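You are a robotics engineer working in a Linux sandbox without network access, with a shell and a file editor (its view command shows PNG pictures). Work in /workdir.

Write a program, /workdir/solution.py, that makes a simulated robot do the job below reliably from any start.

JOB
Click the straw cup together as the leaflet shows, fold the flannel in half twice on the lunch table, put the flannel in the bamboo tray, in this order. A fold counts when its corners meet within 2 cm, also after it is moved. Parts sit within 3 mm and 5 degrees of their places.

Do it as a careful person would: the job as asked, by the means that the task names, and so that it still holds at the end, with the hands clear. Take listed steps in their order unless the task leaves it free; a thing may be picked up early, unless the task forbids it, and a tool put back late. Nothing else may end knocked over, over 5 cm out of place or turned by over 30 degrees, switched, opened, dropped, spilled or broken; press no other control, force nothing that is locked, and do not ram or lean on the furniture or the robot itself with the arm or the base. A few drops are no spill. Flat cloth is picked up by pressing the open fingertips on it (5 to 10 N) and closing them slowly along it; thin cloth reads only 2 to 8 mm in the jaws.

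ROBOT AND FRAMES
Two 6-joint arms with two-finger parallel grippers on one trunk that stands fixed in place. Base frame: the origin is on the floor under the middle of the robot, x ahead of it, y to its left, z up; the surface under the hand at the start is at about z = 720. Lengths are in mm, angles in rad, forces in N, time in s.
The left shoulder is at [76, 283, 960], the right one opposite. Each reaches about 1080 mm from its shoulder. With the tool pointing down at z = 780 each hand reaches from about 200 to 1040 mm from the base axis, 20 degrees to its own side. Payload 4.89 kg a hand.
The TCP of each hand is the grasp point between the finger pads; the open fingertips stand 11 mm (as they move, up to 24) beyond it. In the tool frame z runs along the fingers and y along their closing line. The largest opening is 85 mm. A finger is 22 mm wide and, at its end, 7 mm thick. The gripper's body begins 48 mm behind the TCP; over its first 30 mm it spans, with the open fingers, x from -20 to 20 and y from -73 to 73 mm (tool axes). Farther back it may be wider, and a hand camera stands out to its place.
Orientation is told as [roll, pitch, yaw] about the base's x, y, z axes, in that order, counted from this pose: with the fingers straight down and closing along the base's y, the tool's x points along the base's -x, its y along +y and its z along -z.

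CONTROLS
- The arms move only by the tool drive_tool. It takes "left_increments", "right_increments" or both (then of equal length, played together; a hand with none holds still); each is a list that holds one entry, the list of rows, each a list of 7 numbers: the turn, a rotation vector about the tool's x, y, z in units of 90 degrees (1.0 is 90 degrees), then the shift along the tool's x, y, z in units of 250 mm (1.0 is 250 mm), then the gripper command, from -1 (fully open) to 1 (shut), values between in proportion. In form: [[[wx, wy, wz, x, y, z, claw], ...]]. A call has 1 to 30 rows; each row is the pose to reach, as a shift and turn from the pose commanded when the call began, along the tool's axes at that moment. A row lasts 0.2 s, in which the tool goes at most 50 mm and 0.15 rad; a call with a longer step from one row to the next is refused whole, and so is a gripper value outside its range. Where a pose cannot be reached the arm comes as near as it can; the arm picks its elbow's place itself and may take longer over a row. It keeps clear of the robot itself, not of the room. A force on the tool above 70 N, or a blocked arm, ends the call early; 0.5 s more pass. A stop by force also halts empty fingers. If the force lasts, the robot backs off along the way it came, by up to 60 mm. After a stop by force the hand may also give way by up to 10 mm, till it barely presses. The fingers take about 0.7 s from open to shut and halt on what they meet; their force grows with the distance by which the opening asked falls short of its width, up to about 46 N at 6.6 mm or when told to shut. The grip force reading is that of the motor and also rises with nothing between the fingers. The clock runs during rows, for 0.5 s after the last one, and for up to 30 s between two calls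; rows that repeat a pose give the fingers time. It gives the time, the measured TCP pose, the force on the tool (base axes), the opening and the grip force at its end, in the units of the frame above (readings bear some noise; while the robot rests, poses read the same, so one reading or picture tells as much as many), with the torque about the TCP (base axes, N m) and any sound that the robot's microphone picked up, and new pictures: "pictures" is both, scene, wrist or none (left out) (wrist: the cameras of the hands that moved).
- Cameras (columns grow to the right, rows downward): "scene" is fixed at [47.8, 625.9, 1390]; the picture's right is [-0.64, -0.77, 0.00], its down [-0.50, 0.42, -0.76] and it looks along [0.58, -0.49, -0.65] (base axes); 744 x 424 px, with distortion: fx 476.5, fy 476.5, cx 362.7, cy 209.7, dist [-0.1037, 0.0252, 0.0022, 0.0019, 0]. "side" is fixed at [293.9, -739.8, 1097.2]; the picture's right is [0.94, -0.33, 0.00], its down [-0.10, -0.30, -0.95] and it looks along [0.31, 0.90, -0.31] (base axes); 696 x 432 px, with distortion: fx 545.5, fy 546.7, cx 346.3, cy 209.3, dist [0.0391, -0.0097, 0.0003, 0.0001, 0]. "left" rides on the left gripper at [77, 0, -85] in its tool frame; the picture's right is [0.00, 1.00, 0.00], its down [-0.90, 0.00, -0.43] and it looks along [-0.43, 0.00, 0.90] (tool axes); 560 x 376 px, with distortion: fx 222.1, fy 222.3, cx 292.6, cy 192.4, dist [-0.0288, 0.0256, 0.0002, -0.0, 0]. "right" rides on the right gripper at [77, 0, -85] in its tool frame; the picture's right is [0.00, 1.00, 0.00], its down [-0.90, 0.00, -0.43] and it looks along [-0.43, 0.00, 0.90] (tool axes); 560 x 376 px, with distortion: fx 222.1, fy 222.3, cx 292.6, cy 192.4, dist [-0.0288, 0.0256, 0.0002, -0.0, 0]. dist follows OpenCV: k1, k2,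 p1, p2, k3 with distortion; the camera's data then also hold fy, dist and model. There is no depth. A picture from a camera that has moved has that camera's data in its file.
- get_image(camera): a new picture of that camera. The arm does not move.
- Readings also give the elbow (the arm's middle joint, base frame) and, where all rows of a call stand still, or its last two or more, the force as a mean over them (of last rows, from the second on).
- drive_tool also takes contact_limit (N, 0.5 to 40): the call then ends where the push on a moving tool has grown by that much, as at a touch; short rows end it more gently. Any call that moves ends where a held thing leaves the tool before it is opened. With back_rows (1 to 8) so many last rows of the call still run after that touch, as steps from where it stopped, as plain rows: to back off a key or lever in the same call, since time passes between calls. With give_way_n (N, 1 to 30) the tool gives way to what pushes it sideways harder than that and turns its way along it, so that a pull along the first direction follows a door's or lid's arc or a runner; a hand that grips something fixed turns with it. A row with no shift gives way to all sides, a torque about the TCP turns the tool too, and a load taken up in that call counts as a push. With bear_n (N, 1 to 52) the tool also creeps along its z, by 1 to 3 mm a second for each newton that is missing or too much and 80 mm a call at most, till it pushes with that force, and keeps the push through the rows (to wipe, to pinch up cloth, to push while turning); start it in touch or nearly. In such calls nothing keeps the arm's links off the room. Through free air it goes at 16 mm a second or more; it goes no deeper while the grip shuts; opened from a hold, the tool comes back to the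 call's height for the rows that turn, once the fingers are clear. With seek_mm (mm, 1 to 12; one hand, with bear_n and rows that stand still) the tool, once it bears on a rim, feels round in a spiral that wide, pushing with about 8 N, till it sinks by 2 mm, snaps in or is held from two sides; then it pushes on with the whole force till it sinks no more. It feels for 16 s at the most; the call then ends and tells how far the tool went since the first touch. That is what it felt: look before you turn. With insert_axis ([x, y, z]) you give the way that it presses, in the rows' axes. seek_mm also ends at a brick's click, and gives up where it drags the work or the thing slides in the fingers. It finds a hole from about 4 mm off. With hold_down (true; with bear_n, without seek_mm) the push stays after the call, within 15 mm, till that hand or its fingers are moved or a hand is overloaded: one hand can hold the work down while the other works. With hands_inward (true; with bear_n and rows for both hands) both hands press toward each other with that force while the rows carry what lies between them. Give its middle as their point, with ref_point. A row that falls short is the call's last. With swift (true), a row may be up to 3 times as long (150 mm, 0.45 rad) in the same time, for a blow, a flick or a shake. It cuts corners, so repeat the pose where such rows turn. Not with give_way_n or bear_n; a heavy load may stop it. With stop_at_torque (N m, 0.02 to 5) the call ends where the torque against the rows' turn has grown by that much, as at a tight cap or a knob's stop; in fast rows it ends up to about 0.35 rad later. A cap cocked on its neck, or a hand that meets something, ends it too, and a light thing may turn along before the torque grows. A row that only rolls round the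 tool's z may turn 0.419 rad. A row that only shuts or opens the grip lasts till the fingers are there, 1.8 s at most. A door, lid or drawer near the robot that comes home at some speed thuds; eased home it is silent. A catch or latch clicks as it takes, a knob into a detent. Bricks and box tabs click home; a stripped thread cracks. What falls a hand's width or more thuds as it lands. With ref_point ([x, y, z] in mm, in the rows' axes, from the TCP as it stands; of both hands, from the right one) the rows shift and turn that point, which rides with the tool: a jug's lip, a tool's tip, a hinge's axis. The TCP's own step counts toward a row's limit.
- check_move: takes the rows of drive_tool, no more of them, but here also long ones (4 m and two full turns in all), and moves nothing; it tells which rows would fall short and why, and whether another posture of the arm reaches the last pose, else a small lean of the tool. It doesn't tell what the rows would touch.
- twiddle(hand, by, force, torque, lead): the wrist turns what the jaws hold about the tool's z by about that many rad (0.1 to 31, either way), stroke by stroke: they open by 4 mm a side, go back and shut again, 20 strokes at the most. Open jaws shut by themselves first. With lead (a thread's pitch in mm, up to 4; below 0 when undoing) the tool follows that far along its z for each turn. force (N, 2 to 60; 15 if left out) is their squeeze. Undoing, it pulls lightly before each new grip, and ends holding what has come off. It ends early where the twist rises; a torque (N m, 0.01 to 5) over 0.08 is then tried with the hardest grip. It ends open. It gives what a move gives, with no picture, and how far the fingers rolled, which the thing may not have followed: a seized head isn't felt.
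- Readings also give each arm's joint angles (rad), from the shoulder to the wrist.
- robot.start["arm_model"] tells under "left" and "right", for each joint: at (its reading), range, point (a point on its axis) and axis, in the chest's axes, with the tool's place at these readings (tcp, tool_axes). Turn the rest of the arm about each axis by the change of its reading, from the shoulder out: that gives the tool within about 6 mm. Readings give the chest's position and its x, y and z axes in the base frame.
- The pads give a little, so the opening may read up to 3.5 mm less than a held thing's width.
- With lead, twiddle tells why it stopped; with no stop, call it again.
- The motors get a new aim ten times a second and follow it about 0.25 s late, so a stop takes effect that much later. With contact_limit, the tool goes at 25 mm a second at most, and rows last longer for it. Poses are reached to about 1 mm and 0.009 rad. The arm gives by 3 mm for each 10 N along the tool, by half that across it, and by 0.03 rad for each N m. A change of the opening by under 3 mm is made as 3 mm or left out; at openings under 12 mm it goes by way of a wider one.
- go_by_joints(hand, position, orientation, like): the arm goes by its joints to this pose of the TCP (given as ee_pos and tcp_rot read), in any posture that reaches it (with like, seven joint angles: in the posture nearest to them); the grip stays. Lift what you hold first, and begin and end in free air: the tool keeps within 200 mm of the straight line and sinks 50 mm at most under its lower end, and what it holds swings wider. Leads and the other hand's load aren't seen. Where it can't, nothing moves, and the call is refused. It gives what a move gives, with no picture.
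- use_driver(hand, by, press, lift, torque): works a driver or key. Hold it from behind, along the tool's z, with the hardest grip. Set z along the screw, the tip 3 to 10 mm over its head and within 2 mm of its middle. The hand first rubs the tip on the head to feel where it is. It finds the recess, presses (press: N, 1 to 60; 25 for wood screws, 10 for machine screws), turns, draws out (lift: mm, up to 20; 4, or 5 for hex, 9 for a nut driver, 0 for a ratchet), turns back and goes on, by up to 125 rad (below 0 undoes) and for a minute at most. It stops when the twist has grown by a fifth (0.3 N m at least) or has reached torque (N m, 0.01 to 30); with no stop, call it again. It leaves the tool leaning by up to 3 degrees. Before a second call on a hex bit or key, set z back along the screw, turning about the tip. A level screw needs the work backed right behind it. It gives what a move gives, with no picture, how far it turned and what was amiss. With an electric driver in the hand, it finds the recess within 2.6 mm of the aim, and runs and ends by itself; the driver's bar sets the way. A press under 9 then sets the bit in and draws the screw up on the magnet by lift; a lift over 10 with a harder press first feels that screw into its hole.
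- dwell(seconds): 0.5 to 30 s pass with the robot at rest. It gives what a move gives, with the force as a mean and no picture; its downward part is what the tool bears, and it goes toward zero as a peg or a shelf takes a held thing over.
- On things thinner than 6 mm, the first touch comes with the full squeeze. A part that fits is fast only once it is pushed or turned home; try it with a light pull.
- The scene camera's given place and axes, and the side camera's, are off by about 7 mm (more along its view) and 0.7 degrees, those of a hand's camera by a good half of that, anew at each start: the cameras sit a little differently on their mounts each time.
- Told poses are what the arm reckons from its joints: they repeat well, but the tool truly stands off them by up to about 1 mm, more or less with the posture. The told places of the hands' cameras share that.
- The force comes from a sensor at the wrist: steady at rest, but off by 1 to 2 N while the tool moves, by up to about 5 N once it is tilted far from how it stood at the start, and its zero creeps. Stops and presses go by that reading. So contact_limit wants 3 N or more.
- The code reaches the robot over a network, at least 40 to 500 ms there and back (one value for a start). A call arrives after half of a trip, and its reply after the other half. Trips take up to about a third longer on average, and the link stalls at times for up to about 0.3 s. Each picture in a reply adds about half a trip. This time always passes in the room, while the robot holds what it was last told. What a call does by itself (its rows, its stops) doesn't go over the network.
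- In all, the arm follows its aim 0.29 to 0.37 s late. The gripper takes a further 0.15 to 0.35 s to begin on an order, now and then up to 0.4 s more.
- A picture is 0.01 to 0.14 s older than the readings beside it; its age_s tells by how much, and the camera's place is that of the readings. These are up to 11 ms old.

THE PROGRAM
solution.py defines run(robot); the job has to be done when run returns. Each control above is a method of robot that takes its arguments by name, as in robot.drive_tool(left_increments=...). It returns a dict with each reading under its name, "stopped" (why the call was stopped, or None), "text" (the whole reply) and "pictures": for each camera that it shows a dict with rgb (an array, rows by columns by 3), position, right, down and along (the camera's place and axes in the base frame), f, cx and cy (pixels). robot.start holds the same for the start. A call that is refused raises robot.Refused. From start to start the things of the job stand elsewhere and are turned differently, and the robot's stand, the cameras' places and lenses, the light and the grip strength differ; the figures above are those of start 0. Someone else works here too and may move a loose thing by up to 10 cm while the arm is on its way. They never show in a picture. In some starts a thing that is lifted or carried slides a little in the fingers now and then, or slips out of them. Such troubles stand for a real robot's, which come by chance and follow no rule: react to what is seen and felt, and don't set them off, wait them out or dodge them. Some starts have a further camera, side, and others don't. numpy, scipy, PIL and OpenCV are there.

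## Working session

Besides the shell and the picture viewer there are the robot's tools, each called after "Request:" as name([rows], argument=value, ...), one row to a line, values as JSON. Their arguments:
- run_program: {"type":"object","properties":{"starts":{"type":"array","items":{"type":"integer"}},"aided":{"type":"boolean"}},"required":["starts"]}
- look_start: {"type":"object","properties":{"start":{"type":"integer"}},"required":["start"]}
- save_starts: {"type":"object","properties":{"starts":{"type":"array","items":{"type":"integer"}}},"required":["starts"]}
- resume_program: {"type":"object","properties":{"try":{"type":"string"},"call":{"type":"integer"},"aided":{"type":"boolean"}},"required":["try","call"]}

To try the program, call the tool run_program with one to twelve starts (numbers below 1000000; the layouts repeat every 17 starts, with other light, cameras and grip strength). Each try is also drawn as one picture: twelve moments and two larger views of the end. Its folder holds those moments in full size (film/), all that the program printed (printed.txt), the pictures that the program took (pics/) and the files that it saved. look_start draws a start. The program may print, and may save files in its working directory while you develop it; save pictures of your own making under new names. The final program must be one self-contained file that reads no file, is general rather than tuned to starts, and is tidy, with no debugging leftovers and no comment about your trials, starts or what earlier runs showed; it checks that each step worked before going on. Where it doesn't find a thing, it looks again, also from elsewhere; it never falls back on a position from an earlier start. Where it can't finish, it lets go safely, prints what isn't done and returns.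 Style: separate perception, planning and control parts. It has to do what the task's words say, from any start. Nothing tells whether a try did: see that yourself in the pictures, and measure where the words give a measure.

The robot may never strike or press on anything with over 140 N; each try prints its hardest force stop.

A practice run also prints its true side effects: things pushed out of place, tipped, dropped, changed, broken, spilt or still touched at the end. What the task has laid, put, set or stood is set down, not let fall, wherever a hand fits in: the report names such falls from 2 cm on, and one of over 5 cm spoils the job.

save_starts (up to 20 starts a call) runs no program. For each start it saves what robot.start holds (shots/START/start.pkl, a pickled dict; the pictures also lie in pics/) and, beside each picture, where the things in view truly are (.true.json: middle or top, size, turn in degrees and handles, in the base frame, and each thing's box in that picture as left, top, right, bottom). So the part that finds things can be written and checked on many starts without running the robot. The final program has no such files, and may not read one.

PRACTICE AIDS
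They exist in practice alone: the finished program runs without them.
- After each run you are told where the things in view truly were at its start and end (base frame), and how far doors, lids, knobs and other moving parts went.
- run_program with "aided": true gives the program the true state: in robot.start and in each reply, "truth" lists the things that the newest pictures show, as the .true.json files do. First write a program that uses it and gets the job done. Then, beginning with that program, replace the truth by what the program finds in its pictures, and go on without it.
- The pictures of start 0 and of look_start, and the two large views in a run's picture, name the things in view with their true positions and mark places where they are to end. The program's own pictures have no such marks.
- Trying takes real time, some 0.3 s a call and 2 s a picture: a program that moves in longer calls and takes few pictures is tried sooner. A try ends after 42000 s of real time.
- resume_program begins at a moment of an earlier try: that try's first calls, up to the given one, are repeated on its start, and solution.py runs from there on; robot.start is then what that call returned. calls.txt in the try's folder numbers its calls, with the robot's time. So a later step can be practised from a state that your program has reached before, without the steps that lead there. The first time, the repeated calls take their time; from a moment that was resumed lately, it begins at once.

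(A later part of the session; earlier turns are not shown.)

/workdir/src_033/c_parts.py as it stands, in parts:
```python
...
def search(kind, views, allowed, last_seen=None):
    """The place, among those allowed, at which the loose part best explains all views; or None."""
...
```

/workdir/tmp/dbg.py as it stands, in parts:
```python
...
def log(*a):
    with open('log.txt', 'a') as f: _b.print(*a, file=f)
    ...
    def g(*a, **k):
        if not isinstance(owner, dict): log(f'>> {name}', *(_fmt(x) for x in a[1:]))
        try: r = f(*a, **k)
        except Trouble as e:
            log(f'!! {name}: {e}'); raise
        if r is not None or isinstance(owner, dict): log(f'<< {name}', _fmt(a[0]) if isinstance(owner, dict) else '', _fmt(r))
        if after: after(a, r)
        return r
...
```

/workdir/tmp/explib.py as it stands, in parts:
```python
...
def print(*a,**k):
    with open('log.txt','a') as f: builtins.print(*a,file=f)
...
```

Request:
run_program(starts=[238,239,240,241,243,244,249,250,251,252,253,254], aided=true)

```text
start 238: the program ran to its end; ended at 288 s after 91 calls; force stops 0; side effects: none; picture: runs/034_start238/film.png
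truly, at the start (base frame, mm): two-handled cup holder middle [649.0, -45.0, 756.0], turned -11.0 degrees; white cup liner middle [646.0, -169.0, 773.0], turned -93.0 degrees; purple name band middle [639.0, -264.0, 735.0], turned -93.0 degrees; blue straw middle [644.0, -342.0, 790.0], turned -93.0 degrees; yellow cup lid middle [556.0, -168.0, 742.0], turned -93.0 degrees; pink mouthpiece middle [548.0, -252.0, 743.0], turned -93.0 degrees; green straw cover middle [549.0, -322.0, 762.0], turned -93.0 degrees; flannel middle [595.0, 195.0, 738.0], its own corners [[499.0, 207.0, 723.0], [582.0, 133.0, 723.0], [771.0, 226.0, 723.0], [561.0, 301.0, 725.0]], 38% lying open; lunch table top [750.0, 100.0, 720.0], turned 180.0 degrees; cloth tray top [519.0, 421.0, 725.0], turned -70.0 degrees; cup parts board middle [598.0, -245.0, 742.0], turned -93.0 degrees; bamboo tray middle [519.0, 421.0, 729.0], turned -70.0 degrees; straw cup leaflet middle [914.0, 163.0, 853.0], turned -75.0 degrees
truly, at the end (base frame, mm): two-handled cup holder middle [447.0, -419.0, 756.0], turned -90.0 degrees; white cup liner middle [646.0, -169.0, 773.0], turned -93.0 degrees; purple name band middle [639.0, -264.0, 735.0], turned -93.0 degrees; blue straw middle [644.0, -342.0, 790.0], turned -93.0 degrees; yellow cup lid middle [556.0, -168.0, 742.0], turned -93.0 degrees; pink mouthpiece middle [548.0, -252.0, 743.0], turned -93.0 degrees; green straw cover middle [549.0, -322.0, 762.0], turned -93.0 degrees; flannel middle [521.0, 414.0, 737.0], its own corners [[560.0, 501.0, 728.0], [560.0, 500.0, 744.0], [545.0, 499.0, 738.0], [564.0, 500.0, 736.0]], 26% lying open; lunch table top [750.0, 100.0, 720.0], turned 180.0 degrees; cloth tray top [519.0, 421.0, 725.0], turned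 -70.0 degrees; bamboo tray middle [519.0, 421.0, 729.0], turned -70.0 degrees; cup parts board middle [598.0, -245.0, 742.0], turned -93.0 degrees; straw cup leaflet middle [914.0, 163.0, 853.0], turned -75.0 degrees

start 239: the program ran to its end; ended at 346 s after 96 calls; force stops 0; side effects: none; picture: runs/034_start239/film.png
truly, at the start (base frame, mm): two-handled cup holder middle [673.0, -20.0, 756.0], turned 111.0 degrees; white cup liner middle [690.0, -167.0, 773.0], turned -90.0 degrees; purple name band middle [687.0, -263.0, 735.0], turned -90.0 degrees; blue straw middle [695.0, -340.0, 790.0], turned -90.0 degrees; yellow cup lid middle [600.0, -170.0, 742.0], turned -90.0 degrees; pink mouthpiece middle [595.0, -255.0, 743.0], turned -90.0 degrees; green straw cover middle [600.0, -325.0, 762.0], turned -90.0 degrees; flannel middle [645.0, 195.0, 738.0], its own corners [[549.0, 207.0, 723.0], [632.0, 133.0, 723.0], [821.0, 226.0, 723.0], [611.0, 301.0, 725.0]], 38% lying open; lunch table top [800.0, 100.0, 720.0], turned 180.0 degrees; cloth tray top [665.0, 436.0, 725.0], turned -86.0 degrees; cup parts board middle [645.0, -245.0, 742.0], turned -90.0 degrees; bamboo tray middle [665.0, 436.0, 729.0], turned -86.0 degrees
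truly, at the end (base frame, mm): two-handled cup holder middle [497.0, -420.0, 756.0], turned 90.0 degrees; white cup liner middle [690.0, -167.0, 773.0], turned -90.0 degrees; purple name band middle [687.0, -263.0, 735.0], turned -90.0 degrees; blue straw middle [695.0, -340.0, 790.0], turned -90.0 degrees; yellow cup lid middle [600.0, -170.0, 742.0], turned -90.0 degrees; pink mouthpiece middle [595.0, -255.0, 743.0], turned -90.0 degrees; green straw cover middle [600.0, -325.0, 762.0], turned -90.0 degrees; flannel middle [655.0, 423.0, 739.0], its own corners [[711.0, 495.0, 728.0], [709.0, 501.0, 734.0], [722.0, 485.0, 733.0], [702.0, 500.0, 730.0]], 27% lying open; lunch table top [800.0, 100.0, 720.0], turned 180.0 degrees; cloth tray top [665.0, 436.0, 725.0], turned -86.0 degrees; bamboo tray middle [665.0, 436.0, 729.0], turned -86.0 degrees; cup parts board middle [645.0, -245.0, 742.0], turned -90.0 degrees

start 240: the program ran to its end; ended at 314 s after 96 calls; force stops 0; side effects: none; picture: runs/034_start240/film.png
truly, at the start (base frame, mm): two-handled cup holder middle [623.0, -55.0, 756.0], turned -2.0 degrees; white cup liner middle [590.0, -217.0, 773.0], turned -90.0 degrees; purple name band middle [587.0, -313.0, 735.0], turned -90.0 degrees; blue straw middle [595.0, -390.0, 790.0], turned -90.0 degrees; yellow cup lid middle [500.0, -220.0, 742.0], turned -90.0 degrees; pink mouthpiece middle [495.0, -305.0, 743.0], turned -90.0 degrees; green straw cover middle [500.0, -375.0, 762.0], turned -90.0 degrees; flannel middle [545.0, 143.0, 740.0], its own corners [[450.0, 157.0, 723.0], [532.0, 83.0, 723.0], [719.0, 177.0, 723.0], [507.0, 241.0, 757.0]], 35% lying open; lunch table top [700.0, 50.0, 720.0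], turned -180.0 degrees; cloth tray top [563.0, 322.0, 725.0], turned -93.0 degrees; bamboo tray middle [563.0, 322.0, 729.0], turned -93.0 degrees; straw cup leaflet middle [868.0, 147.0, 853.0], turned -104.0 degrees; cup parts board middle [545.0, -295.0, 742.0], turned -90.0 degrees
truly, at the end (base frame, mm): two-handled cup holder middle [396.0, -469.0, 756.0], turned -90.0 degrees; white cup liner middle [590.0, -217.0, 773.0], turned -90.0 degrees; purple name band middle [587.0, -313.0, 735.0], turned -90.0 degrees; blue straw middle [595.0, -390.0, 790.0], turned -90.0 degrees; yellow cup lid middle [500.0, -220.0, 742.0], turned -90.0 degrees; pink mouthpiece middle [495.0, -305.0, 743.0], turned -90.0 degrees; green straw cover middle [500.0, -375.0, 762.0], turned -90.0 degrees; flannel middle [559.0, 320.0, 737.0], its own corners [[614.0, 387.0, 728.0], [612.0, 395.0, 740.0], [628.0, 383.0, 733.0], [618.0, 389.0, 734.0]], 27% lying open; lunch table top [700.0, 50.0, 720.0], turned -180.0 degrees; cloth tray top [563.0, 322.0, 725.0], turned -93.0 degrees; bamboo tray middle [563.0, 322.0, 729.0], turned -93.0 degrees; cup parts board middle [545.0, -295.0, 742.0], turned -90.0 degrees; straw cup leaflet middle [868.0, 147.0, 853.0], turned -104.0 degrees

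start 241: the program crashed; ended at 2 s after 1 calls; force stops 0; side effects: none; picture: runs/034_start241/film.png
truly, at the start (base frame, mm): two-handled cup holder middle [764.0, -62.0, 756.0], turned -139.0 degrees; white cup liner middle [761.0, -222.0, 773.0], turned -95.0 degrees; purple name band middle [750.0, -317.0, 735.0], turned -95.0 degrees; blue straw middle [752.0, -395.0, 790.0], turned -95.0 degrees; yellow cup lid middle [671.0, -218.0, 742.0], turned -95.0 degrees; pink mouthpiece middle [659.0, -302.0, 743.0], turned -95.0 degrees; green straw cover middle [658.0, -372.0, 762.0], turned -95.0 degrees; flannel middle [695.0, 145.0, 738.0], its own corners [[599.0, 157.0, 723.0], [682.0, 83.0, 723.0], [871.0, 176.0, 723.0], [661.0, 251.0, 725.0]], 38% lying open; lunch table top [850.0, 50.0, 720.0], turned 180.0 degrees; cloth tray top [612.0, 354.0, 725.0], turned -65.0 degrees; bamboo tray middle [612.0, 354.0, 729.0], turned -65.0 degrees
truly, at the end (base frame, mm): two-handled cup holder middle [764.0, -62.0, 756.0], turned -139.0 degrees; white cup liner middle [761.0, -222.0, 773.0], turned -95.0 degrees; purple name band middle [750.0, -317.0, 735.0], turned -95.0 degrees; blue straw middle [752.0, -395.0, 790.0], turned -95.0 degrees; yellow cup lid middle [671.0, -218.0, 742.0], turned -95.0 degrees; pink mouthpiece middle [659.0, -302.0, 743.0], turned -95.0 degrees; green straw cover middle [658.0, -372.0, 762.0], turned -95.0 degrees; flannel middle [695.0, 145.0, 738.0], its own corners [[599.0, 157.0, 723.0], [682.0, 83.0, 723.0], [871.0, 176.0, 723.0], [661.0, 251.0, 725.0]], 38% lying open; lunch table top [850.0, 50.0, 720.0], turned 180.0 degrees; cloth tray top [612.0, 354.0, 725.0], turned -65.0 degrees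; bamboo tray middle [612.0, 354.0, 729.0], turned -65.0 degrees
Traceback (most recent call last):
  File "solution.py", line 2094, in run
    try: _MAIN(robot)
         ~~~~~^^^^^^^
  File "solution.py", line 2114, in _MAIN
    try: _run(robot)
         ~~~~^^^^^^^
  File "solution.py", line 2004, in run
    persist(rig, step, tries)
    ~~~~~~~^^^^^^^^^^^^^^^^^^
  File "solution.py", line 1388, in persist
    return step()
  File "solution.py", line 2127, in _quick
    b = _truth('parts board'); c = at(b['centre'], 8); a = b['yaw'] + 90
                                      ~^^^^^^^^^^
TypeError: 'NoneType' object is not subscriptable

start 243: the program ran to its end; ended at 326 s after 101 calls; force stops 0; side effects: none; picture: runs/034_start243/film.png
truly, at the start (base frame, mm): two-handled cup holder middle [703.0, -32.0, 756.0], turned 85.0 degrees; white cup liner middle [746.0, -168.0, 773.0], turned -94.0 degrees; purple name band middle [736.0, -263.0, 735.0], turned -94.0 degrees; blue straw middle [739.0, -341.0, 790.0], turned -94.0 degrees; yellow cup lid middle [656.0, -165.0, 742.0], turned -94.0 degrees; pink mouthpiece middle [645.0, -249.0, 743.0], turned -94.0 degrees; green straw cover middle [645.0, -319.0, 762.0], turned -94.0 degrees; flannel middle [696.0, 194.0, 739.0], its own corners [[600.0, 207.0, 723.0], [682.0, 133.0, 723.0], [871.0, 224.0, 723.0], [663.0, 288.0, 757.0]], 36% lying open; lunch table top [850.0, 100.0, 720.0], turned 180.0 degrees; cloth tray top [705.0, 381.0, 725.0], turned -86.0 degrees; cup parts board middle [696.0, -243.0, 742.0], turned -94.0 degrees; bamboo tray middle [705.0, 381.0, 729.0], turned -86.0 degrees
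truly, at the end (base frame, mm): two-handled cup holder middle [547.0, -423.0, 756.0], turned 89.0 degrees; white cup liner middle [746.0, -168.0, 773.0], turned -94.0 degrees; purple name band middle [736.0, -263.0, 735.0], turned -94.0 degrees; blue straw middle [739.0, -341.0, 790.0], turned -94.0 degrees; yellow cup lid middle [656.0, -165.0, 742.0], turned -94.0 degrees; pink mouthpiece middle [645.0, -249.0, 743.0], turned -94.0 degrees; green straw cover middle [645.0, -319.0, 762.0], turned -94.0 degrees; flannel middle [703.0, 391.0, 738.0], its own corners [[760.0, 462.0, 728.0], [752.0, 467.0, 746.0], [756.0, 459.0, 741.0], [759.0, 467.0, 738.0]], 27% lying open; lunch table top [850.0, 100.0, 720.0], turned 180.0 degrees; cloth tray top [705.0, 381.0, 725.0], turned -86.0 degrees; bamboo tray middle [705.0, 381.0, 729.0], turned -86.0 degrees; cup parts board middle [696.0, -243.0, 742.0], turned -94.0 degrees; straw cup leaflet middle [1005.0, 68.0, 853.0], turned -102.0 degrees

start 244: the program ran to its end; ended at 303 s after 90 calls; force stops 0; side effects: none; picture: runs/034_start244/film.png
truly, at the start (base frame, mm): two-handled cup holder middle [713.0, -18.0, 756.0], turned 83.0 degrees; white cup liner middle [745.0, -168.0, 773.0], turned -84.0 degrees; purple name band middle [751.0, -263.0, 735.0], turned -84.0 degrees; blue straw middle [767.0, -339.0, 790.0], turned -84.0 degrees; yellow cup lid middle [656.0, -179.0, 742.0], turned -84.0 degrees; pink mouthpiece middle [577.0, -191.0, 728.0], turned -60.0 degrees; green straw cover middle [671.0, -334.0, 762.0], turned -84.0 degrees; flannel middle [695.0, 195.0, 738.0], its own corners [[599.0, 207.0, 723.0], [682.0, 133.0, 723.0], [871.0, 226.0, 723.0], [665.0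, 300.0, 724.0]], 37% lying open; lunch table top [850.0, 100.0, 720.0], turned 180.0 degrees; cloth tray top [651.0, 406.0, 725.0], turned -83.0 degrees; cup parts board middle [708.0, -250.0, 742.0], turned -84.0 degrees; bamboo tray middle [651.0, 406.0, 729.0], turned -83.0 degrees
truly, at the end (base frame, mm): two-handled cup holder middle [547.0, -432.0, 756.0], turned 90.0 degrees; white cup liner middle [745.0, -168.0, 773.0], turned -84.0 degrees; purple name band middle [751.0, -263.0, 735.0], turned -84.0 degrees; blue straw middle [767.0, -339.0, 790.0], turned -84.0 degrees; yellow cup lid middle [656.0, -179.0, 742.0], turned -84.0 degrees; pink mouthpiece middle [577.0, -191.0, 728.0], turned -60.0 degrees; green straw cover middle [671.0, -334.0, 762.0], turned -84.0 degrees; flannel middle [655.0, 405.0, 738.0], its own corners [[701.0, 488.0, 728.0], [703.0, 487.0, 740.0], [682.0, 492.0, 733.0], [704.0, 480.0, 733.0]], 25% lying open; lunch table top [850.0, 100.0, 720.0], turned 180.0 degrees; cloth tray top [651.0, 406.0, 725.0], turned -83.0 degrees; bamboo tray middle [651.0, 406.0, 729.0], turned -83.0 degrees; cup parts board middle [708.0, -250.0, 742.0], turned -84.0 degrees; straw cup leaflet middle [1029.0, 120.0, 853.0], turned -104.0 degrees

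start 249: the program ran to its end; ended at 286 s after 90 calls; force stops 0; side effects: none; picture: runs/034_start249/film.png
truly, at the start (base frame, mm): two-handled cup holder middle [714.0, -121.0, 756.0], turned 93.0 degrees; white cup liner middle [740.0, -267.0, 773.0], turned -90.0 degrees; purple name band middle [737.0, -363.0, 735.0], turned -90.0 degrees; blue straw middle [745.0, -440.0, 790.0], turned -90.0 degrees; yellow cup lid middle [650.0, -270.0, 742.0], turned -90.0 degrees; pink mouthpiece middle [645.0, -355.0, 743.0], turned -90.0 degrees; green straw cover middle [650.0, -425.0, 762.0], turned -90.0 degrees; flannel middle [695.0, 95.0, 738.0], its own corners [[599.0, 107.0, 723.0], [682.0, 33.0, 723.0], [871.0, 126.0, 723.0], [661.0, 201.0, 725.0]], 38% lying open; lunch table top [850.0, 0.0, 720.0], turned 180.0 degrees; cloth tray top [718.0, 350.0, 725.0], turned -112.0 degrees; cup parts board middle [695.0, -345.0, 742.0], turned -90.0 degrees; bamboo tray middle [718.0, 350.0, 729.0], turned -112.0 degrees; straw cup leaflet middle [1015.0, -1.0, 853.0], turned -80.0 degrees
truly, at the end (base frame, mm): two-handled cup holder middle [547.0, -524.0, 756.0], turned 90.0 degrees; white cup liner middle [740.0, -267.0, 773.0], turned -90.0 degrees; purple name band middle [737.0, -363.0, 735.0], turned -90.0 degrees; blue straw middle [745.0, -440.0, 790.0], turned -90.0 degrees; yellow cup lid middle [650.0, -270.0, 742.0], turned -90.0 degrees; pink mouthpiece middle [645.0, -355.0, 743.0], turned -90.0 degrees; green straw cover middle [650.0, -425.0, 762.0], turned -90.0 degrees; flannel middle [711.0, 357.0, 740.0], its own corners [[709.0, 436.0, 728.0], [687.0, 449.0, 740.0], [693.0, 445.0, 734.0], [697.0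, 444.0, 729.0]], 26% lying open; lunch table top [850.0, 0.0, 720.0], turned 180.0 degrees; cloth tray top [718.0, 350.0, 725.0], turned -112.0 degrees; bamboo tray middle [718.0, 350.0, 729.0], turned -112.0 degrees; cup parts board middle [695.0, -345.0, 742.0], turned -90.0 degrees; straw cup leaflet middle [1015.0, -1.0, 853.0], turned -80.0 degrees

start 250: the program ran to its end; ended at 332 s after 97 calls; force stops 0; side effects: none; picture: runs/034_start250/film.png
truly, at the start (base frame, mm): two-handled cup holder middle [682.0, 9.0, 756.0], turned -168.0 degrees; white cup liner middle [690.0, -117.0, 773.0], turned -90.0 degrees; purple name band middle [687.0, -213.0, 735.0], turned -90.0 degrees; blue straw middle [695.0, -290.0, 790.0], turned -90.0 degrees; yellow cup lid middle [600.0, -120.0, 742.0], turned -90.0 degrees; pink mouthpiece middle [595.0, -205.0, 743.0], turned -90.0 degrees; green straw cover middle [600.0, -275.0, 762.0], turned -90.0 degrees; flannel middle [645.0, 245.0, 740.0], its own corners [[550.0, 258.0, 723.0], [632.0, 183.0, 723.0], [820.0, 278.0, 723.0], [613.0, 352.0, 741.0]], 37% lying open; lunch table top [800.0, 150.0, 720.0], turned 180.0 degrees; cloth tray top [576.0, 444.0, 725.0], turned -111.0 degrees; bamboo tray middle [576.0, 444.0, 729.0], turned -111.0 degrees; cup parts board middle [645.0, -195.0, 742.0], turned -90.0 degrees; straw cup leaflet middle [982.0, 232.0, 853.0], turned -81.0 degrees
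truly, at the end (base frame, mm): two-handled cup holder middle [498.0, -371.0, 756.0], turned -90.0 degrees; white cup liner middle [690.0, -117.0, 773.0], turned -90.0 degrees; purple name band middle [687.0, -213.0, 735.0], turned -90.0 degrees; blue straw middle [695.0, -290.0, 790.0], turned -90.0 degrees; yellow cup lid middle [600.0, -120.0, 742.0], turned -90.0 degrees; pink mouthpiece middle [595.0, -205.0, 743.0], turned -90.0 degrees; green straw cover middle [600.0, -275.0, 762.0], turned -90.0 degrees; flannel middle [571.0, 436.0, 738.0], its own corners [[533.0, 520.0, 729.0], [537.0, 527.0, 742.0], [547.0, 522.0, 738.0], [541.0, 523.0, 732.0]], 27% lying open; lunch table top [800.0, 150.0, 720.0], turned 180.0 degrees; cloth tray top [576.0, 444.0, 725.0], turned -111.0 degrees; bamboo tray middle [576.0, 444.0, 729.0], turned -111.0 degrees; cup parts board middle [645.0, -195.0, 742.0], turned -90.0 degrees; straw cup leaflet middle [982.0, 232.0, 853.0], turned -81.0 degrees

start 251: the program ran to its end; ended at 312 s after 95 calls; force stops 0; side effects: none; picture: runs/034_start251/film.png
truly, at the start (base frame, mm): two-handled cup holder middle [603.0, -72.0, 756.0], turned 84.0 degrees; white cup liner middle [640.0, -217.0, 773.0], turned -90.0 degrees; purple name band middle [637.0, -313.0, 735.0], turned -90.0 degrees; blue straw middle [645.0, -390.0, 790.0], turned -90.0 degrees; yellow cup lid middle [550.0, -220.0, 742.0], turned -90.0 degrees; pink mouthpiece middle [545.0, -305.0, 743.0], turned -90.0 degrees; green straw cover middle [550.0, -375.0, 762.0], turned -90.0 degrees; flannel middle [595.0, 145.0, 738.0], its own corners [[499.0, 157.0, 723.0], [582.0, 83.0, 723.0], [771.0, 176.0, 723.0], [561.0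, 251.0, 725.0]], 38% lying open; lunch table top [750.0, 50.0, 720.0], turned 180.0 degrees; cloth tray top [535.0, 386.0, 725.0], turned -96.0 degrees; cup parts board middle [595.0, -295.0, 742.0], turned -90.0 degrees; bamboo tray middle [535.0, 386.0, 729.0], turned -96.0 degrees
truly, at the end (base frame, mm): two-handled cup holder middle [447.0, -462.0, 756.0], turned 90.0 degrees; white cup liner middle [640.0, -217.0, 773.0], turned -90.0 degrees; purple name band middle [637.0, -313.0, 735.0], turned -90.0 degrees; blue straw middle [645.0, -390.0, 790.0], turned -90.0 degrees; yellow cup lid middle [550.0, -220.0, 742.0], turned -90.0 degrees; pink mouthpiece middle [545.0, -305.0, 743.0], turned -90.0 degrees; green straw cover middle [550.0, -375.0, 762.0], turned -90.0 degrees; flannel middle [526.0, 376.0, 739.0], its own corners [[468.0, 447.0, 728.0], [467.0, 451.0, 741.0], [471.0, 448.0, 737.0], [467.0, 437.0, 733.0]], 26% lying open; lunch table top [750.0, 50.0, 720.0], turned 180.0 degrees; cloth tray top [535.0, 386.0, 725.0], turned -96.0 degrees; bamboo tray middle [535.0, 386.0, 729.0], turned -96.0 degrees; cup parts board middle [595.0, -295.0, 742.0], turned -90.0 degrees

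start 252: the program ran to its end; ended at 310 s after 92 calls; force stops 0; side effects: none; picture: runs/034_start252/film.png
truly, at the start (base frame, mm): two-handled cup holder middle [623.0, -136.0, 756.0], turned 17.0 degrees; white cup liner middle [640.0, -267.0, 773.0], turned -90.0 degrees; purple name band middle [637.0, -363.0, 735.0], turned -90.0 degrees; blue straw middle [645.0, -440.0, 790.0], turned -90.0 degrees; yellow cup lid middle [550.0, -270.0, 742.0], turned -90.0 degrees; pink mouthpiece middle [699.0, -269.0, 728.0], turned -23.0 degrees; green straw cover middle [550.0, -425.0, 762.0], turned -90.0 degrees; flannel middle [596.0, 94.0, 739.0], its own corners [[500.0, 107.0, 723.0], [582.0, 33.0, 723.0], [770.0, 128.0, 723.0], [566.0, 200.0, 724.0]], 36% lying open; lunch table top [750.0, 0.0, 720.0], turned -180.0 degrees; cloth tray top [584.0, 307.0, 725.0], turned -105.0 degrees; cup parts board middle [595.0, -345.0, 742.0], turned -90.0 degrees; straw cup leaflet middle [914.0, 86.0, 853.0], turned -83.0 degrees; bamboo tray middle [584.0, 307.0, 729.0], turned -105.0 degrees
truly, at the end (base frame, mm): two-handled cup holder middle [448.0, -521.0, 756.0], turned 90.0 degrees; white cup liner middle [640.0, -267.0, 773.0], turned -90.0 degrees; purple name band middle [637.0, -363.0, 735.0], turned -90.0 degrees; blue straw middle [645.0, -440.0, 790.0], turned -90.0 degrees; yellow cup lid middle [550.0, -270.0, 742.0], turned -90.0 degrees; pink mouthpiece middle [699.0, -269.0, 728.0], turned -23.0 degrees; green straw cover middle [550.0, -425.0, 762.0], turned -90.0 degrees; flannel middle [583.0, 307.0, 737.0], its own corners [[648.0, 357.0, 728.0], [652.0, 370.0, 741.0], [659.0, 362.0, 735.0], [663.0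, 361.0, 728.0]], 27% lying open; lunch table top [750.0, 0.0, 720.0], turned -180.0 degrees; cloth tray top [584.0, 307.0, 725.0], turned -105.0 degrees; bamboo tray middle [584.0, 307.0, 729.0], turned -105.0 degrees; cup parts board middle [595.0, -345.0, 742.0], turned -90.0 degrees; straw cup leaflet middle [914.0, 86.0, 853.0], turned -83.0 degrees

start 253: the program ran to its end; ended at 349 s after 110 calls; force stops 0; side effects: none; picture: runs/034_start253/film.png
truly, at the start (base frame, mm): two-handled cup holder middle [709.0, -54.0, 756.0], turned 176.0 degrees; white cup liner middle [690.0, -167.0, 773.0], turned -90.0 degrees; purple name band middle [687.0, -263.0, 735.0], turned -90.0 degrees; blue straw middle [695.0, -340.0, 790.0], turned -90.0 degrees; yellow cup lid middle [600.0, -170.0, 742.0], turned -90.0 degrees; pink mouthpiece middle [595.0, -255.0, 743.0], turned -90.0 degrees; green straw cover middle [600.0, -325.0, 762.0], turned -90.0 degrees; flannel middle [645.0, 195.0, 739.0], its own corners [[550.0, 207.0, 723.0], [632.0, 133.0, 723.0], [819.0, 223.0, 723.0], [607.0, 297.0, 740.0]], 36% lying open; lunch table top [800.0, 100.0, 720.0], turned 180.0 degrees; cloth tray top [599.0, 415.0, 725.0], turned -111.0 degrees; bamboo tray middle [599.0, 415.0, 729.0], turned -111.0 degrees; cup parts board middle [645.0, -245.0, 742.0], turned -90.0 degrees; straw cup leaflet middle [974.0, 219.0, 853.0], turned -77.0 degrees
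truly, at the end (base frame, mm): two-handled cup holder middle [497.0, -419.0, 756.0], turned 90.0 degrees; white cup liner middle [690.0, -167.0, 773.0], turned -90.0 degrees; purple name band middle [687.0, -263.0, 735.0], turned -90.0 degrees; blue straw middle [695.0, -340.0, 790.0], turned -90.0 degrees; yellow cup lid middle [600.0, -170.0, 742.0], turned -90.0 degrees; pink mouthpiece middle [595.0, -255.0, 743.0], turned -90.0 degrees; green straw cover middle [600.0, -325.0, 762.0], turned -90.0 degrees; flannel middle [595.0, 408.0, 741.0], its own corners [[576.0, 490.0, 728.0], [565.0, 500.0, 737.0], [554.0, 482.0, 737.0], [566.0, 490.0, 733.0]], 26% lying open; lunch table top [800.0, 100.0, 720.0], turned 180.0 degrees; cloth tray top [599.0, 415.0, 725.0], turned -111.0 degrees; bamboo tray middle [599.0, 415.0, 729.0], turned -111.0 degrees; cup parts board middle [645.0, -245.0, 742.0], turned -90.0 degrees; straw cup leaflet middle [974.0, 219.0, 853.0], turned -77.0 degrees

start 254: the program ran to its end; ended at 402 s after 110 calls; force stops 0; side effects: face cloth is still touched; picture: runs/034_start254/film.png
truly, at the start (base frame, mm): two-handled cup holder middle [776.0, -101.0, 756.0], turned -129.0 degrees; white cup liner middle [755.0, -272.0, 773.0], turned -96.0 degrees; purple name band middle [742.0, -367.0, 735.0], turned -96.0 degrees; blue straw middle [742.0, -445.0, 790.0], turned -96.0 degrees; yellow cup lid middle [665.0, -265.0, 742.0], turned -96.0 degrees; pink mouthpiece middle [651.0, -349.0, 743.0], turned -96.0 degrees; green straw cover middle [649.0, -419.0, 762.0], turned -96.0 degrees; flannel middle [695.0, 95.0, 738.0], its own corners [[599.0, 107.0, 723.0], [682.0, 33.0, 723.0],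 [871.0, 126.0, 723.0], [661.0, 201.0, 725.0]], 38% lying open; lunch table top [850.0, 0.0, 720.0], turned 180.0 degrees; cloth tray top [654.0, 338.0, 725.0], turned -57.0 degrees; bamboo tray middle [654.0, 338.0, 729.0], turned -57.0 degrees; cup parts board middle [702.0, -345.0, 742.0], turned -96.0 degrees
truly, at the end (base frame, mm): two-handled cup holder middle [547.0, -525.0, 756.0], turned -90.0 degrees; white cup liner middle [755.0, -272.0, 773.0], turned -96.0 degrees; purple name band middle [742.0, -367.0, 735.0], turned -96.0 degrees; blue straw middle [742.0, -445.0, 790.0], turned -96.0 degrees; yellow cup lid middle [665.0, -265.0, 742.0], turned -96.0 degrees; pink mouthpiece middle [651.0, -349.0, 743.0], turned -96.0 degrees; green straw cover middle [649.0, -419.0, 762.0], turned -96.0 degrees; flannel middle [637.0, 323.0, 742.0], its own corners [[657.0, 358.0, 743.0], [648.0, 359.0, 747.0], [670.0, 360.0, 748.0], [644.0, 356.0, 754.0]], 23% lying open; lunch table top [850.0, 0.0, 720.0], turned 180.0 degrees; cloth tray top [654.0, 338.0, 725.0], turned -57.0 degrees; bamboo tray middle [654.0, 338.0, 729.0], turned -57.0 degrees; cup parts board middle [702.0, -345.0, 742.0], turned -96.0 degrees
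```

```bash
cd /workdir; python3 tmp/fs2.py 034; python3 tmp/packs.py 034; cat > tmp/pk.py <<'E'
import sys,glob,re,numpy as np
for d in sorted(glob.glob(f'/workdir/runs/{sys.argv[1]}_start*')):
    if len(sys.argv)>2 and d.split('start')[1] not in sys.argv[2:]: continue
    L=open(d+'/log.txt').read().split('\n'); stage=None; print(d[-3:],[l for l in L if l.startswith('VAR')])
    for l in L:
        m=re.match(r'>> (lay_out|fold_once|fold_again|put_in_tray)',l)
        if m: stage=m[1]
        if re.match(r'   [\d.]+ [lr] n',l): prev=l
        if l.startswith('   CLOTH'):
            C=np.array(eval(re.search(r'\[\[.*?\]\]',l)[0]))
            if stage=='lay_out': c0=C.mean(0); idx=[int(np.argmax((C-c0)@d)) for d in ([-1,1,0],[1,1,0],[1,-1,0],[-1,-1,0])]
            elif stage in('fold_again','put_in_tray'):
                C=C[idx]; p=np.array(eval(re.search(r'> (\[.*?\])',prev)[1])); y=np.radians(float(re.search(r' y(-?\d+)',prev)[1]))
                if 'peek' in l:
                    R=np.array([[np.cos(y),-np.sin(y),0],[np.sin(y),np.cos(y),0],[0,0,1]]); D=(C-p*[1,1,0])@R
                    print('  ',stage[:4],prev.split()[0],prev.split()[2],f'z{p[2]:.0f}',re.search(r' y-?\d+ l\d+',prev)[0],re.search(r' g[\d.]+',prev)[0],str(D.round().astype(int).tolist()).replace(' ',''))
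E
python3 tmp/pk.py 034 238 239 244 249 253 254
```

```text
034_start238 0(53,50,10) 
   spread: (0.38 y217 t55) (0.39 y69 t50) f4/-0 g3.6 f4/-1 g6.0 (1.0 y51 t11 [293,294,294,297]r7) (1.0 y51 t11 [293,294,294,297]r7) 
   fold_o: f4/-1 f5/-1 g4.1 z14,19 g-2,11 s-1,34 t34 [297,146,298,141]r12 
   fold_a: f6/-1 g7.2 MAX 23 [[-1,0],[14,-18],[-2,-1]] z[3,9,14,27] t37 [140,150,143,138]r7 
   put_in: f14/-1 g12.0 MAX 19 [[-2,3],[4,-15],[-1,0]] z[8,16,18,24] t41 [156,151,145,146]r9
034_start239 1(62,50,15) 
   spread: (0.38 y217 t55) (0.39 y68 t50) f9/-0 g4.3 f4/-0 g6.5 (0.98 y40 t17 [294,294,296,299]r10) (0.98 y40 t17 [294,294,296,299]r10) 
   fold_o: SLIDE (0.99 y61 t17 [300,288,297,296]r10) f4/-0 f4/-0 g3.6 z16,14 g3,-2 s-12,34 t29 [290,143,302,145]r4 
   fold_a: f7/-0 g11.9 MAX 17 [[4,-11],[-6,4],[3,-3]] z[3,9,12,16] t36 [150,136,150,160]r13 
   put_in: f14/-1 g10.8 MAX 25 [[6,-8],[-11,10],[6,-1]] z[8,10,13,14] t42 [154,153,154,153]r18
034_start240 2(53,65,10) 
   spread: (0.35 y164 t54) (0.39 y11 t50) f6/-1 g3.6 f4/-0 g4.0 (1.0 y-8 t12 [294,296,293,298]r6) (1.0 y-8 t12 [294,296,293,298]r6) 
   fold_o: SLIDE (1.0 y11 t10 [300,288,298,298]r6) f5/0 f4/-1 g4.4 z25,17 g-4,6 s-3,28 t26 [296,145,297,143]r10 
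   fold_a: f7/0 g6.4 MAX 10 [[2,3],[-3,9],[2,0]] z[3,8,10,23] t37 [163,151,145,141]r11 
   put_in: f13/-0 g12.0 MAX 20 [[2,4],[-5,14],[8,-1]] z[8,14,13,20] t40 [152,154,161,167]r21
034_start241 3(62,65,15) 
034_start243 5(53,50,15) 
   spread: (0.36 y213 t55) (0.41 y72 t52) f5/-0 g3.6 f4/-1 g5.0 (1.0 y49 t11 [292,297,299,297]r6) (1.0 y49 t11 [292,297,299,297]r6) 
   fold_o: SLIDE (1.0 y67 t9 [300,290,298,298]r6) f4/-1 f5/-0 g2.6 z22,14 g-3,1 s-2,40 t30 [300,143,299,146]r10 
   fold_a: f7/-1 g6.3 MAX 12 [[1,2],[-4,-4],[-7,7]] z[3,12,16,29] t38 [140,154,148,146]r6 
   put_in: f13/-1 g11.2 MAX 9 [[5,0],[-2,-4],[6,-7]] z[8,18,21,26] t40 [148,146,148,139]r11
034_start244 6(62,50,10) 
   spread: (0.37 y216 t55) (0.38 y68 t55) f5/0 g3.5 f4/-0 g5.9 (1.0 y53 t13 [290,294,293,295]r7) (1.0 y53 t13 [290,294,293,295]r7) 
   fold_o: f4/-0 f5/0 g4.9 z9,20 g-4,14 s0,38 t26 [297,142,293,141]r11 
   fold_a: f7/-0 g5.9 MAX 27 [[-3,-1],[17,-19],[1,3]] z[3,9,8,25] t40 [131,154,142,140]r8 
   put_in: f13/-1 g11.9 MAX 25 [[-9,0],[10,-17],[-2,2]] z[8,13,13,20] t42 [154,145,140,134]r7
034_start249 11(53,65,15) 
   spread: (0.38 y117 t55) (0.42 y-44 t51) f4/-1 g3.9 f4/-0 g6.0 (1.0 y-51 t16 [297,294,298,302]r6) (1.0 y-51 t16 [297,294,298,302]r6) 
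   fold_o: f5/0 f5/-0 g2.8 z9,14 g2,1 s-3,34 t35 [296,145,301,145]r10 
   fold_a: f7/0 g6.9 MAX 10 [[3,-3],[6,-9],[2,-5]] z[3,8,13,22] t39 [145,151,149,145]r8 
   put_in: f14/-0 g12.9 MAX 26 [[14,0],[18,-2],[25,-2]] z[8,9,14,20] t41 [148,150,159,157]r7
034_start250 12(62,65,10) 
   spread: (0.37 y268 t55) (0.41 y111 t51) f5/0 g4.8 f4/-1 g4.8 (1.0 y89 t12 [298,298,298,304]r9) (1.0 y89 t12 [298,298,298,304]r9) 
   fold_o: SLIDE (1.0 y112 t11 [305,294,302,303]r8) f4/-0 f5/-0 g3.6 z21,14 g-4,2 s-5,35 t27 [297,144,304,146]r6 
   fold_a: f7/-1 g10.1 MAX 9 [[0,-1],[0,0],[2,7]] z[3,9,14,20] t41 [149,154,158,154]r8 
   put_in: f14/-1 g11.5 MAX 14 [[-6,6],[-12,8],[-1,8]] z[9,12,18,22] t38 [150,155,152,153]r5
034_start251 13(53,50,10) 
   spread: (0.38 y167 t55) (0.42 y8 t50) f5/-0 g4.0 f3/-1 g6.0 (0.99 y48 t15 [300,299,299,301]r12) (0.99 y48 t15 [300,299,299,301]r12) 
   fold_o: SLIDE (1.0 y20 t10 [301,300,303,296]r11) f4/-1 f5/-0 g2.8 z14,13 g1,4 s-12,37 t38 [293,144,307,147]r7 
   fold_a: f6/-1 g6.8 MAX 14 [[3,-12],[4,0],[3,2]] z[3,8,13,26] t42 [151,144,157,148]r12 
   put_in: f13/-1 g11.5 MAX 14 [[0,-10],[-3,1],[1,4]] z[8,13,17,21] t45 [151,144,157,157]r12
034_start252 14(62,50,15) 
   spread: (0.36 y117 t55) (0.37 y-44 t49) f4/-1 g4.3 f3/-0 g5.6 (0.99 y-44 t11 [297,298,300,301]r8) (0.99 y-44 t11 [297,298,300,301]r8) 
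   fold_o: f5/-0 f4/-1 g2.4 z13,13 g-1,6 s-2,41 t31 [295,146,299,146]r11 
   fold_a: f7/-0 g7.6 MAX 12 [[0,-1],[1,-7],[-7,2]] z[3,9,16,29] t43 [139,158,138,143]r5 
   put_in: f14/-1 g10.8 MAX 16 [[6,14],[6,10],[13,2]] z[8,8,15,21] t38 [154,153,152,156]r15
034_start253 15(53,65,10) 
   spread: (0.36 y215 t55) (0.41 y74 t51) f4/-0 g3.6 f4/-1 g5.5 (1.0 y39 t12 [290,293,295,296]r7) (1.0 y39 t12 [290,293,295,296]r7) 
   fold_o: SLIDE (1.0 y68 t11 [297,286,297,297]r5) f4/-0 f5/-0 g4.3 z9,22 g0,2 s-4,35 t26 [295,140,293,145]r8 
   fold_a: f7/-1 g6.5 MAX 18 [[0,-3],[9,-15],[2,-1]] z[3,9,14,22] t39 [136,149,148,146]r9 
   put_in: f14/-1 g12.0 MAX 23 [[9,-4],[17,-17],[14,4]] z[8,13,17,17] t48 [144,158,155,143]r13
034_start254 16(62,65,15) 
   spread: (0.38 y117 t55) (0.41 y-24 t50) f5/0 g4.8 f3/-1 g6.4 (1.0 y-38 t12 [290,289,287,292]r8) (1.0 y-38 t12 [290,289,287,292]r8) 
   fold_o: f3/-2 f5/0 g4.8 z8,16 g1,-4 s-7,38 t31 [281,142,288,139]r7 
   fold_a: f7/-1 g8.0 MAX 29 [[3,-9],[-12,16],[14,4]] z[3,8,3,9] t35 [151,144,154,147]r15 
   put_in: f14/-1 g12.8 !!!! CAP
238 ['VAR 0 (53, 50, 10)']
   fold 202.0 n14 z56  y4 l0  g65.3 [[-49,273,3],[-47,272,14],[-58,11,19],[-50,-23,4]]
   fold 218.2 n30 z28  y4 l7  g19.2 [[-49,252,3],[-49,251,14],[-60,-8,21],[-35,-33,3]]
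   fold 222.7 n13 z31  y4 l7  g8.4 [[-50,246,3],[-49,245,14],[-60,-5,25],[-32,-30,3]]
   fold 223.9 n2 z41  y4 l7  g7.2 [[-49,245,3],[-48,244,14],[-62,-4,32],[-32,-30,14]]
   fold 227.9 n16 z51  y4 l12  g6.7 [[-51,49,3],[-50,48,16],[-62,12,40],[-34,-26,26]]
   fold 235.1 n30 z130  y4 l12  g64.1 [[-53,-31,3],[-52,-31,9],[-65,-51,14],[-51,-33,27]]
   put_ 250.7 n11 z54  y53 l6  g85.2 [[9,40,3],[9,39,9],[-14,37,14],[9,38,27]]
   put_ 263.3 n30 z29  y53 l17  g39.6 [[9,8,3],[10,11,9],[-15,15,17],[9,17,27]]
   put_ 270.4 n25 z30  y53 l30  g12.5 [[9,-8,8],[9,-4,13],[-16,1,20],[9,6,31]]
   put_ 271.5 n2 z43  y53 l30  g12.0 [[10,-8,22],[10,-4,26],[-15,1,34],[10,6,45]]
   put_ 273.7 n7 z62  y53 l10  g12.0 [[11,7,43],[10,6,48],[-15,6,57],[10,3,69]]
   put_ 279.7 n26 z47  y-25 l10  g11.5 [[13,8,27],[12,8,33],[-15,6,42],[13,3,54]]
   put_ 282.4 n10 z94  y-25 l10  g70.3 [[3,50,8],[7,51,16],[-10,42,18],[3,49,24]]
239 ['VAR 1 (62, 50, 15)']
   fold 244.0 n13 z53  y2 l0  g74.2 [[-47,270,3],[-50,258,16],[-48,10,14],[-51,-24,4]]
   fold 260.4 n30 z27  y2 l7  g28.8 [[-48,249,3],[-52,237,16],[-48,-3,27],[-32,-32,16]]
   fold 268.0 n19 z29  y2 l7  g13.0 [[-48,238,3],[-53,226,16],[-48,-7,29],[-30,-22,8]]
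   fold 270.0 n2 z41  y2 l7  g11.9 [[-47,237,3],[-52,225,16],[-48,-6,42],[-30,-20,21]]
   fold 274.6 n15 z50  y2 l12  g11.9 [[-48,64,3],[-51,53,16],[-47,-5,50],[-26,-19,35]]
   fold 282.2 n30 z93  y2 l12  g74.2 [[-47,-23,3],[-50,-34,9],[-40,-19,12],[-50,-26,16]]
   fold 284.3 n2 z127  y2 l12  g74.2 [[-46,-23,3],[-50,-34,9],[-40,-19,12],[-49,-26,16]]
   put_ 302.7 n11 z54  y47 l6  g85.3 [[1,39,3],[-9,33,9],[8,37,12],[-3,39,16]]
   put_ 317.5 n30 z28  y47 l16  g39.2 [[1,11,6],[-7,13,11],[10,13,12],[-2,15,17]]
   put_ 324.5 n25 z29  y47 l30  g11.2 [[0,-6,10],[-8,-3,14],[10,-3,15],[-2,0,19]]
   put_ 326.3 n2 z42  y47 l30  g10.8 [[1,-6,22],[-8,-3,26],[10,-3,27],[-3,0,31]]
   put_ 329.0 n7 z62  y47 l10  g10.1 [[1,7,44],[-7,6,49],[10,6,50],[-2,5,55]]
   put_ 335.6 n26 z47  y-42 l10  g10.1 [[3,6,29],[-5,6,34],[13,6,35],[0,5,40]]
   put_ 339.0 n10 z93  y-42 l10  g70.6 [[0,39,8],[-10,36,10],[15,39,13],[-6,42,14]]
244 ['VAR 6 (62, 50, 10)']
   fold 205.1 n14 z53  y6 l0  g73.8 [[-52,265,3],[-48,265,9],[-60,8,20],[-50,-32,4]]
   fold 221.6 n30 z27  y6 l7  g28.7 [[-51,244,3],[-47,244,9],[-60,-8,24],[-31,-41,3]]
   fold 229.2 n19 z29  y6 l7  g6.3 [[-51,233,3],[-47,232,9],[-61,-7,29],[-27,-31,6]]
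   fold 230.9 n2 z41  y6 l7  g5.9 [[-51,232,3],[-47,231,9],[-63,3,42],[-30,-29,18]]
   fold 235.4 n15 z50  y6 l12  g5.9 [[-49,57,3],[-45,56,9],[-62,11,51],[-33,-26,29]]
   fold 243.0 n30 z93  y6 l12  g74.5 [[-50,-35,3],[-47,-36,9],[-65,-56,8],[-51,-32,25]]
   fold 244.7 n2 z127  y6 l12  g74.5 [[-50,-35,3],[-47,-35,9],[-65,-55,8],[-51,-31,25]]
   put_ 262.1 n11 z54  y55 l6  g85.0 [[7,34,3],[9,32,9],[-19,32,8],[8,38,25]]
   put_ 276.2 n30 z29  y55 l17  g38.1 [[10,8,3],[10,12,9],[-15,12,4],[9,16,25]]
   put_ 282.7 n25 z30  y55 l30  g12.2 [[10,-9,7],[9,-4,13],[-16,-6,8],[9,4,27]]
   put_ 284.2 n2 z43  y55 l30  g11.9 [[9,-8,20],[10,-4,25],[-15,-6,20],[9,4,39]]
   put_ 286.9 n7 z62  y55 l10  g11.5 [[10,9,37],[10,7,46],[-16,9,41],[9,4,63]]
   put_ 293.3 n26 z48  y-37 l10  g11.2 [[11,10,23],[11,7,32],[-16,11,28],[7,4,50]]
   put_ 296.5 n10 z94  y-37 l10  g70.3 [[-10,46,8],[-3,41,13],[-28,37,13],[-8,46,20]]
249 ['VAR 11 (53, 65, 15)']
   fold 198.3 n14 z56  y4 l0  g65.1 [[-61,276,3],[-64,273,9],[-67,18,14],[-69,-16,4]]
   fold 217.9 n30 z28  y4 l7  g19.6 [[-62,256,3],[-64,252,8],[-66,1,22],[-54,-34,7]]
   fold 222.0 n13 z31  y4 l7  g7.6 [[-62,250,3],[-64,246,8],[-67,-3,25],[-49,-36,3]]
   fold 223.2 n2 z41  y4 l7  g6.9 [[-62,248,3],[-64,244,8],[-68,3,35],[-48,-35,11]]
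   fold 227.1 n16 z50  y4 l12  g6.9 [[-63,54,3],[-66,50,8],[-63,25,46],[-56,-27,26]]
   fold 234.3 n30 z129  y4 l12  g63.9 [[-60,-22,3],[-63,-25,8],[-66,-31,13],[-62,-27,22]]
   put_ 249.6 n11 z54  y48 l6  g84.9 [[6,40,3],[2,41,8],[-4,38,13],[1,38,22]]
   put_ 262.6 n30 z29  y48 l18  g39.1 [[10,8,3],[4,9,8],[-3,11,10],[2,17,26]]
   put_ 268.3 n25 z29  y48 l31  g13.1 [[11,-8,5],[5,-5,10],[-3,-3,12],[3,5,27]]
   put_ 269.4 n2 z42  y48 l30  g12.9 [[11,-8,18],[5,-5,23],[-3,-3,25],[3,5,39]]
   put_ 271.5 n7 z63  y48 l9  g12.4 [[11,10,38],[5,8,46],[-2,8,49],[3,6,65]]
   put_ 277.7 n27 z48  y22 l10  g12.4 [[10,10,22],[6,7,31],[-3,8,34],[3,5,50]]
   put_ 280.4 n10 z93  y22 l10  g70.4 [[25,28,8],[16,40,9],[13,42,14],[9,48,20]]
253 ['VAR 15 (53, 65, 10)']
   fold 259.6 n14 z56  y7 l0  g65.2 [[-63,271,3],[-63,267,9],[-66,10,22],[-68,-25,4]]
   fold 274.3 n30 z28  y7 l7  g19.6 [[-64,249,3],[-65,246,9],[-67,-8,26],[-51,-41,3]]
   fold 282.9 n13 z31  y7 l7  g7.6 [[-65,242,3],[-65,239,9],[-67,-6,26],[-45,-41,3]]
   fold 284.2 n2 z41  y7 l7  g6.5 [[-64,241,3],[-64,238,9],[-69,-1,34],[-44,-40,9]]
   fold 288.2 n16 z50  y7 l12  g6.5 [[-65,49,3],[-65,46,9],[-68,16,45],[-49,-36,26]]
   fold 295.3 n30 z129  y7 l12  g64.0 [[-66,-31,3],[-65,-34,9],[-74,-47,14],[-68,-32,22]]
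   put_ 311.1 n11 z54  y55 l6  g85.2 [[6,36,3],[4,33,9],[-12,31,14],[4,37,22]]
   put_ 318.9 n30 z20  y55 l9  g77.5 [[6,33,3],[2,34,8],[-12,32,13],[4,37,22]]
   put_ 325.8 n30 z29  y55 l21  g29.2 [[6,2,3],[3,5,9],[-12,7,14],[4,11,23]]
   put_ 332.0 n20 z29  y55 l30  g12.4 [[6,-8,6],[3,-4,11],[-11,-2,17],[4,4,26]]
   put_ 333.2 n2 z41  y55 l30  g12.0 [[6,-8,18],[3,-4,23],[-11,-2,29],[5,4,38]]
   put_ 335.4 n7 z61  y55 l10  g11.5 [[6,7,39],[3,8,45],[-12,6,52],[5,4,62]]
   put_ 341.2 n25 z48  y25 l10  g11.5 [[7,9,26],[4,8,32],[-12,7,38],[5,4,49]]
   put_ 344.1 n10 z91  y25 l10  g70.8 [[12,32,8],[3,36,13],[-12,34,17],[6,46,17]]
254 ['VAR 16 (62, 65, 15)']
   fold 310.6 n14 z54  y2 l0  g74.4 [[-65,258,3],[-66,251,8],[-61,6,16],[-66,-32,4]]
   fold 326.6 n30 z26  y2 l7  g28.4 [[-64,240,3],[-67,230,9],[-62,-9,28],[-49,-44,4]]
   fold 334.3 n19 z29  y2 l7  g8.4 [[-65,227,3],[-66,217,9],[-60,-13,35],[-36,-41,3]]
   fold 336.2 n2 z41  y2 l7  g8.0 [[-64,226,3],[-66,217,9],[-60,-17,41],[-38,-38,3]]
   fold 340.7 n15 z51  y2 l12  g8.0 [[-64,62,3],[-66,52,9],[-60,-13,47],[-29,-38,36]]
   fold 348.2 n30 z95  y2 l12  g74.8 [[-63,-25,3],[-65,-33,8],[-52,-8,3],[-77,-22,9]]
   fold 350.2 n2 z128  y2 l12  g74.8 [[-62,-25,3],[-65,-33,8],[-52,-8,3],[-76,-22,9]]
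   put_ 368.3 n11 z54  y51 l6  g85.2 [[1,30,3],[-8,25,8],[20,32,3],[-7,42,9]]
   put_ 383.1 n30 z28  y51 l18  g40.0 [[3,6,3],[-8,8,10],[21,17,5],[-6,10,3]]
   put_ 390.2 n25 z28  y51 l30  g13.2 [[3,-9,6],[-8,-6,12],[22,-4,7],[-6,-8,6]]
   put_ 392.0 n2 z42  y51 l30  g12.8 [[3,-9,19],[-8,-5,25],[22,-3,20],[-6,-8,19]]
   put_ 394.7 n7 z62  y51 l10  g12.0 [[3,9,37],[-8,5,48],[20,12,42],[-5,8,41]]
   put_ 401.2 n26 z48  y-12 l10  g11.6 [[5,10,23],[-7,6,33],[17,15,28],[-4,8,27]]
```

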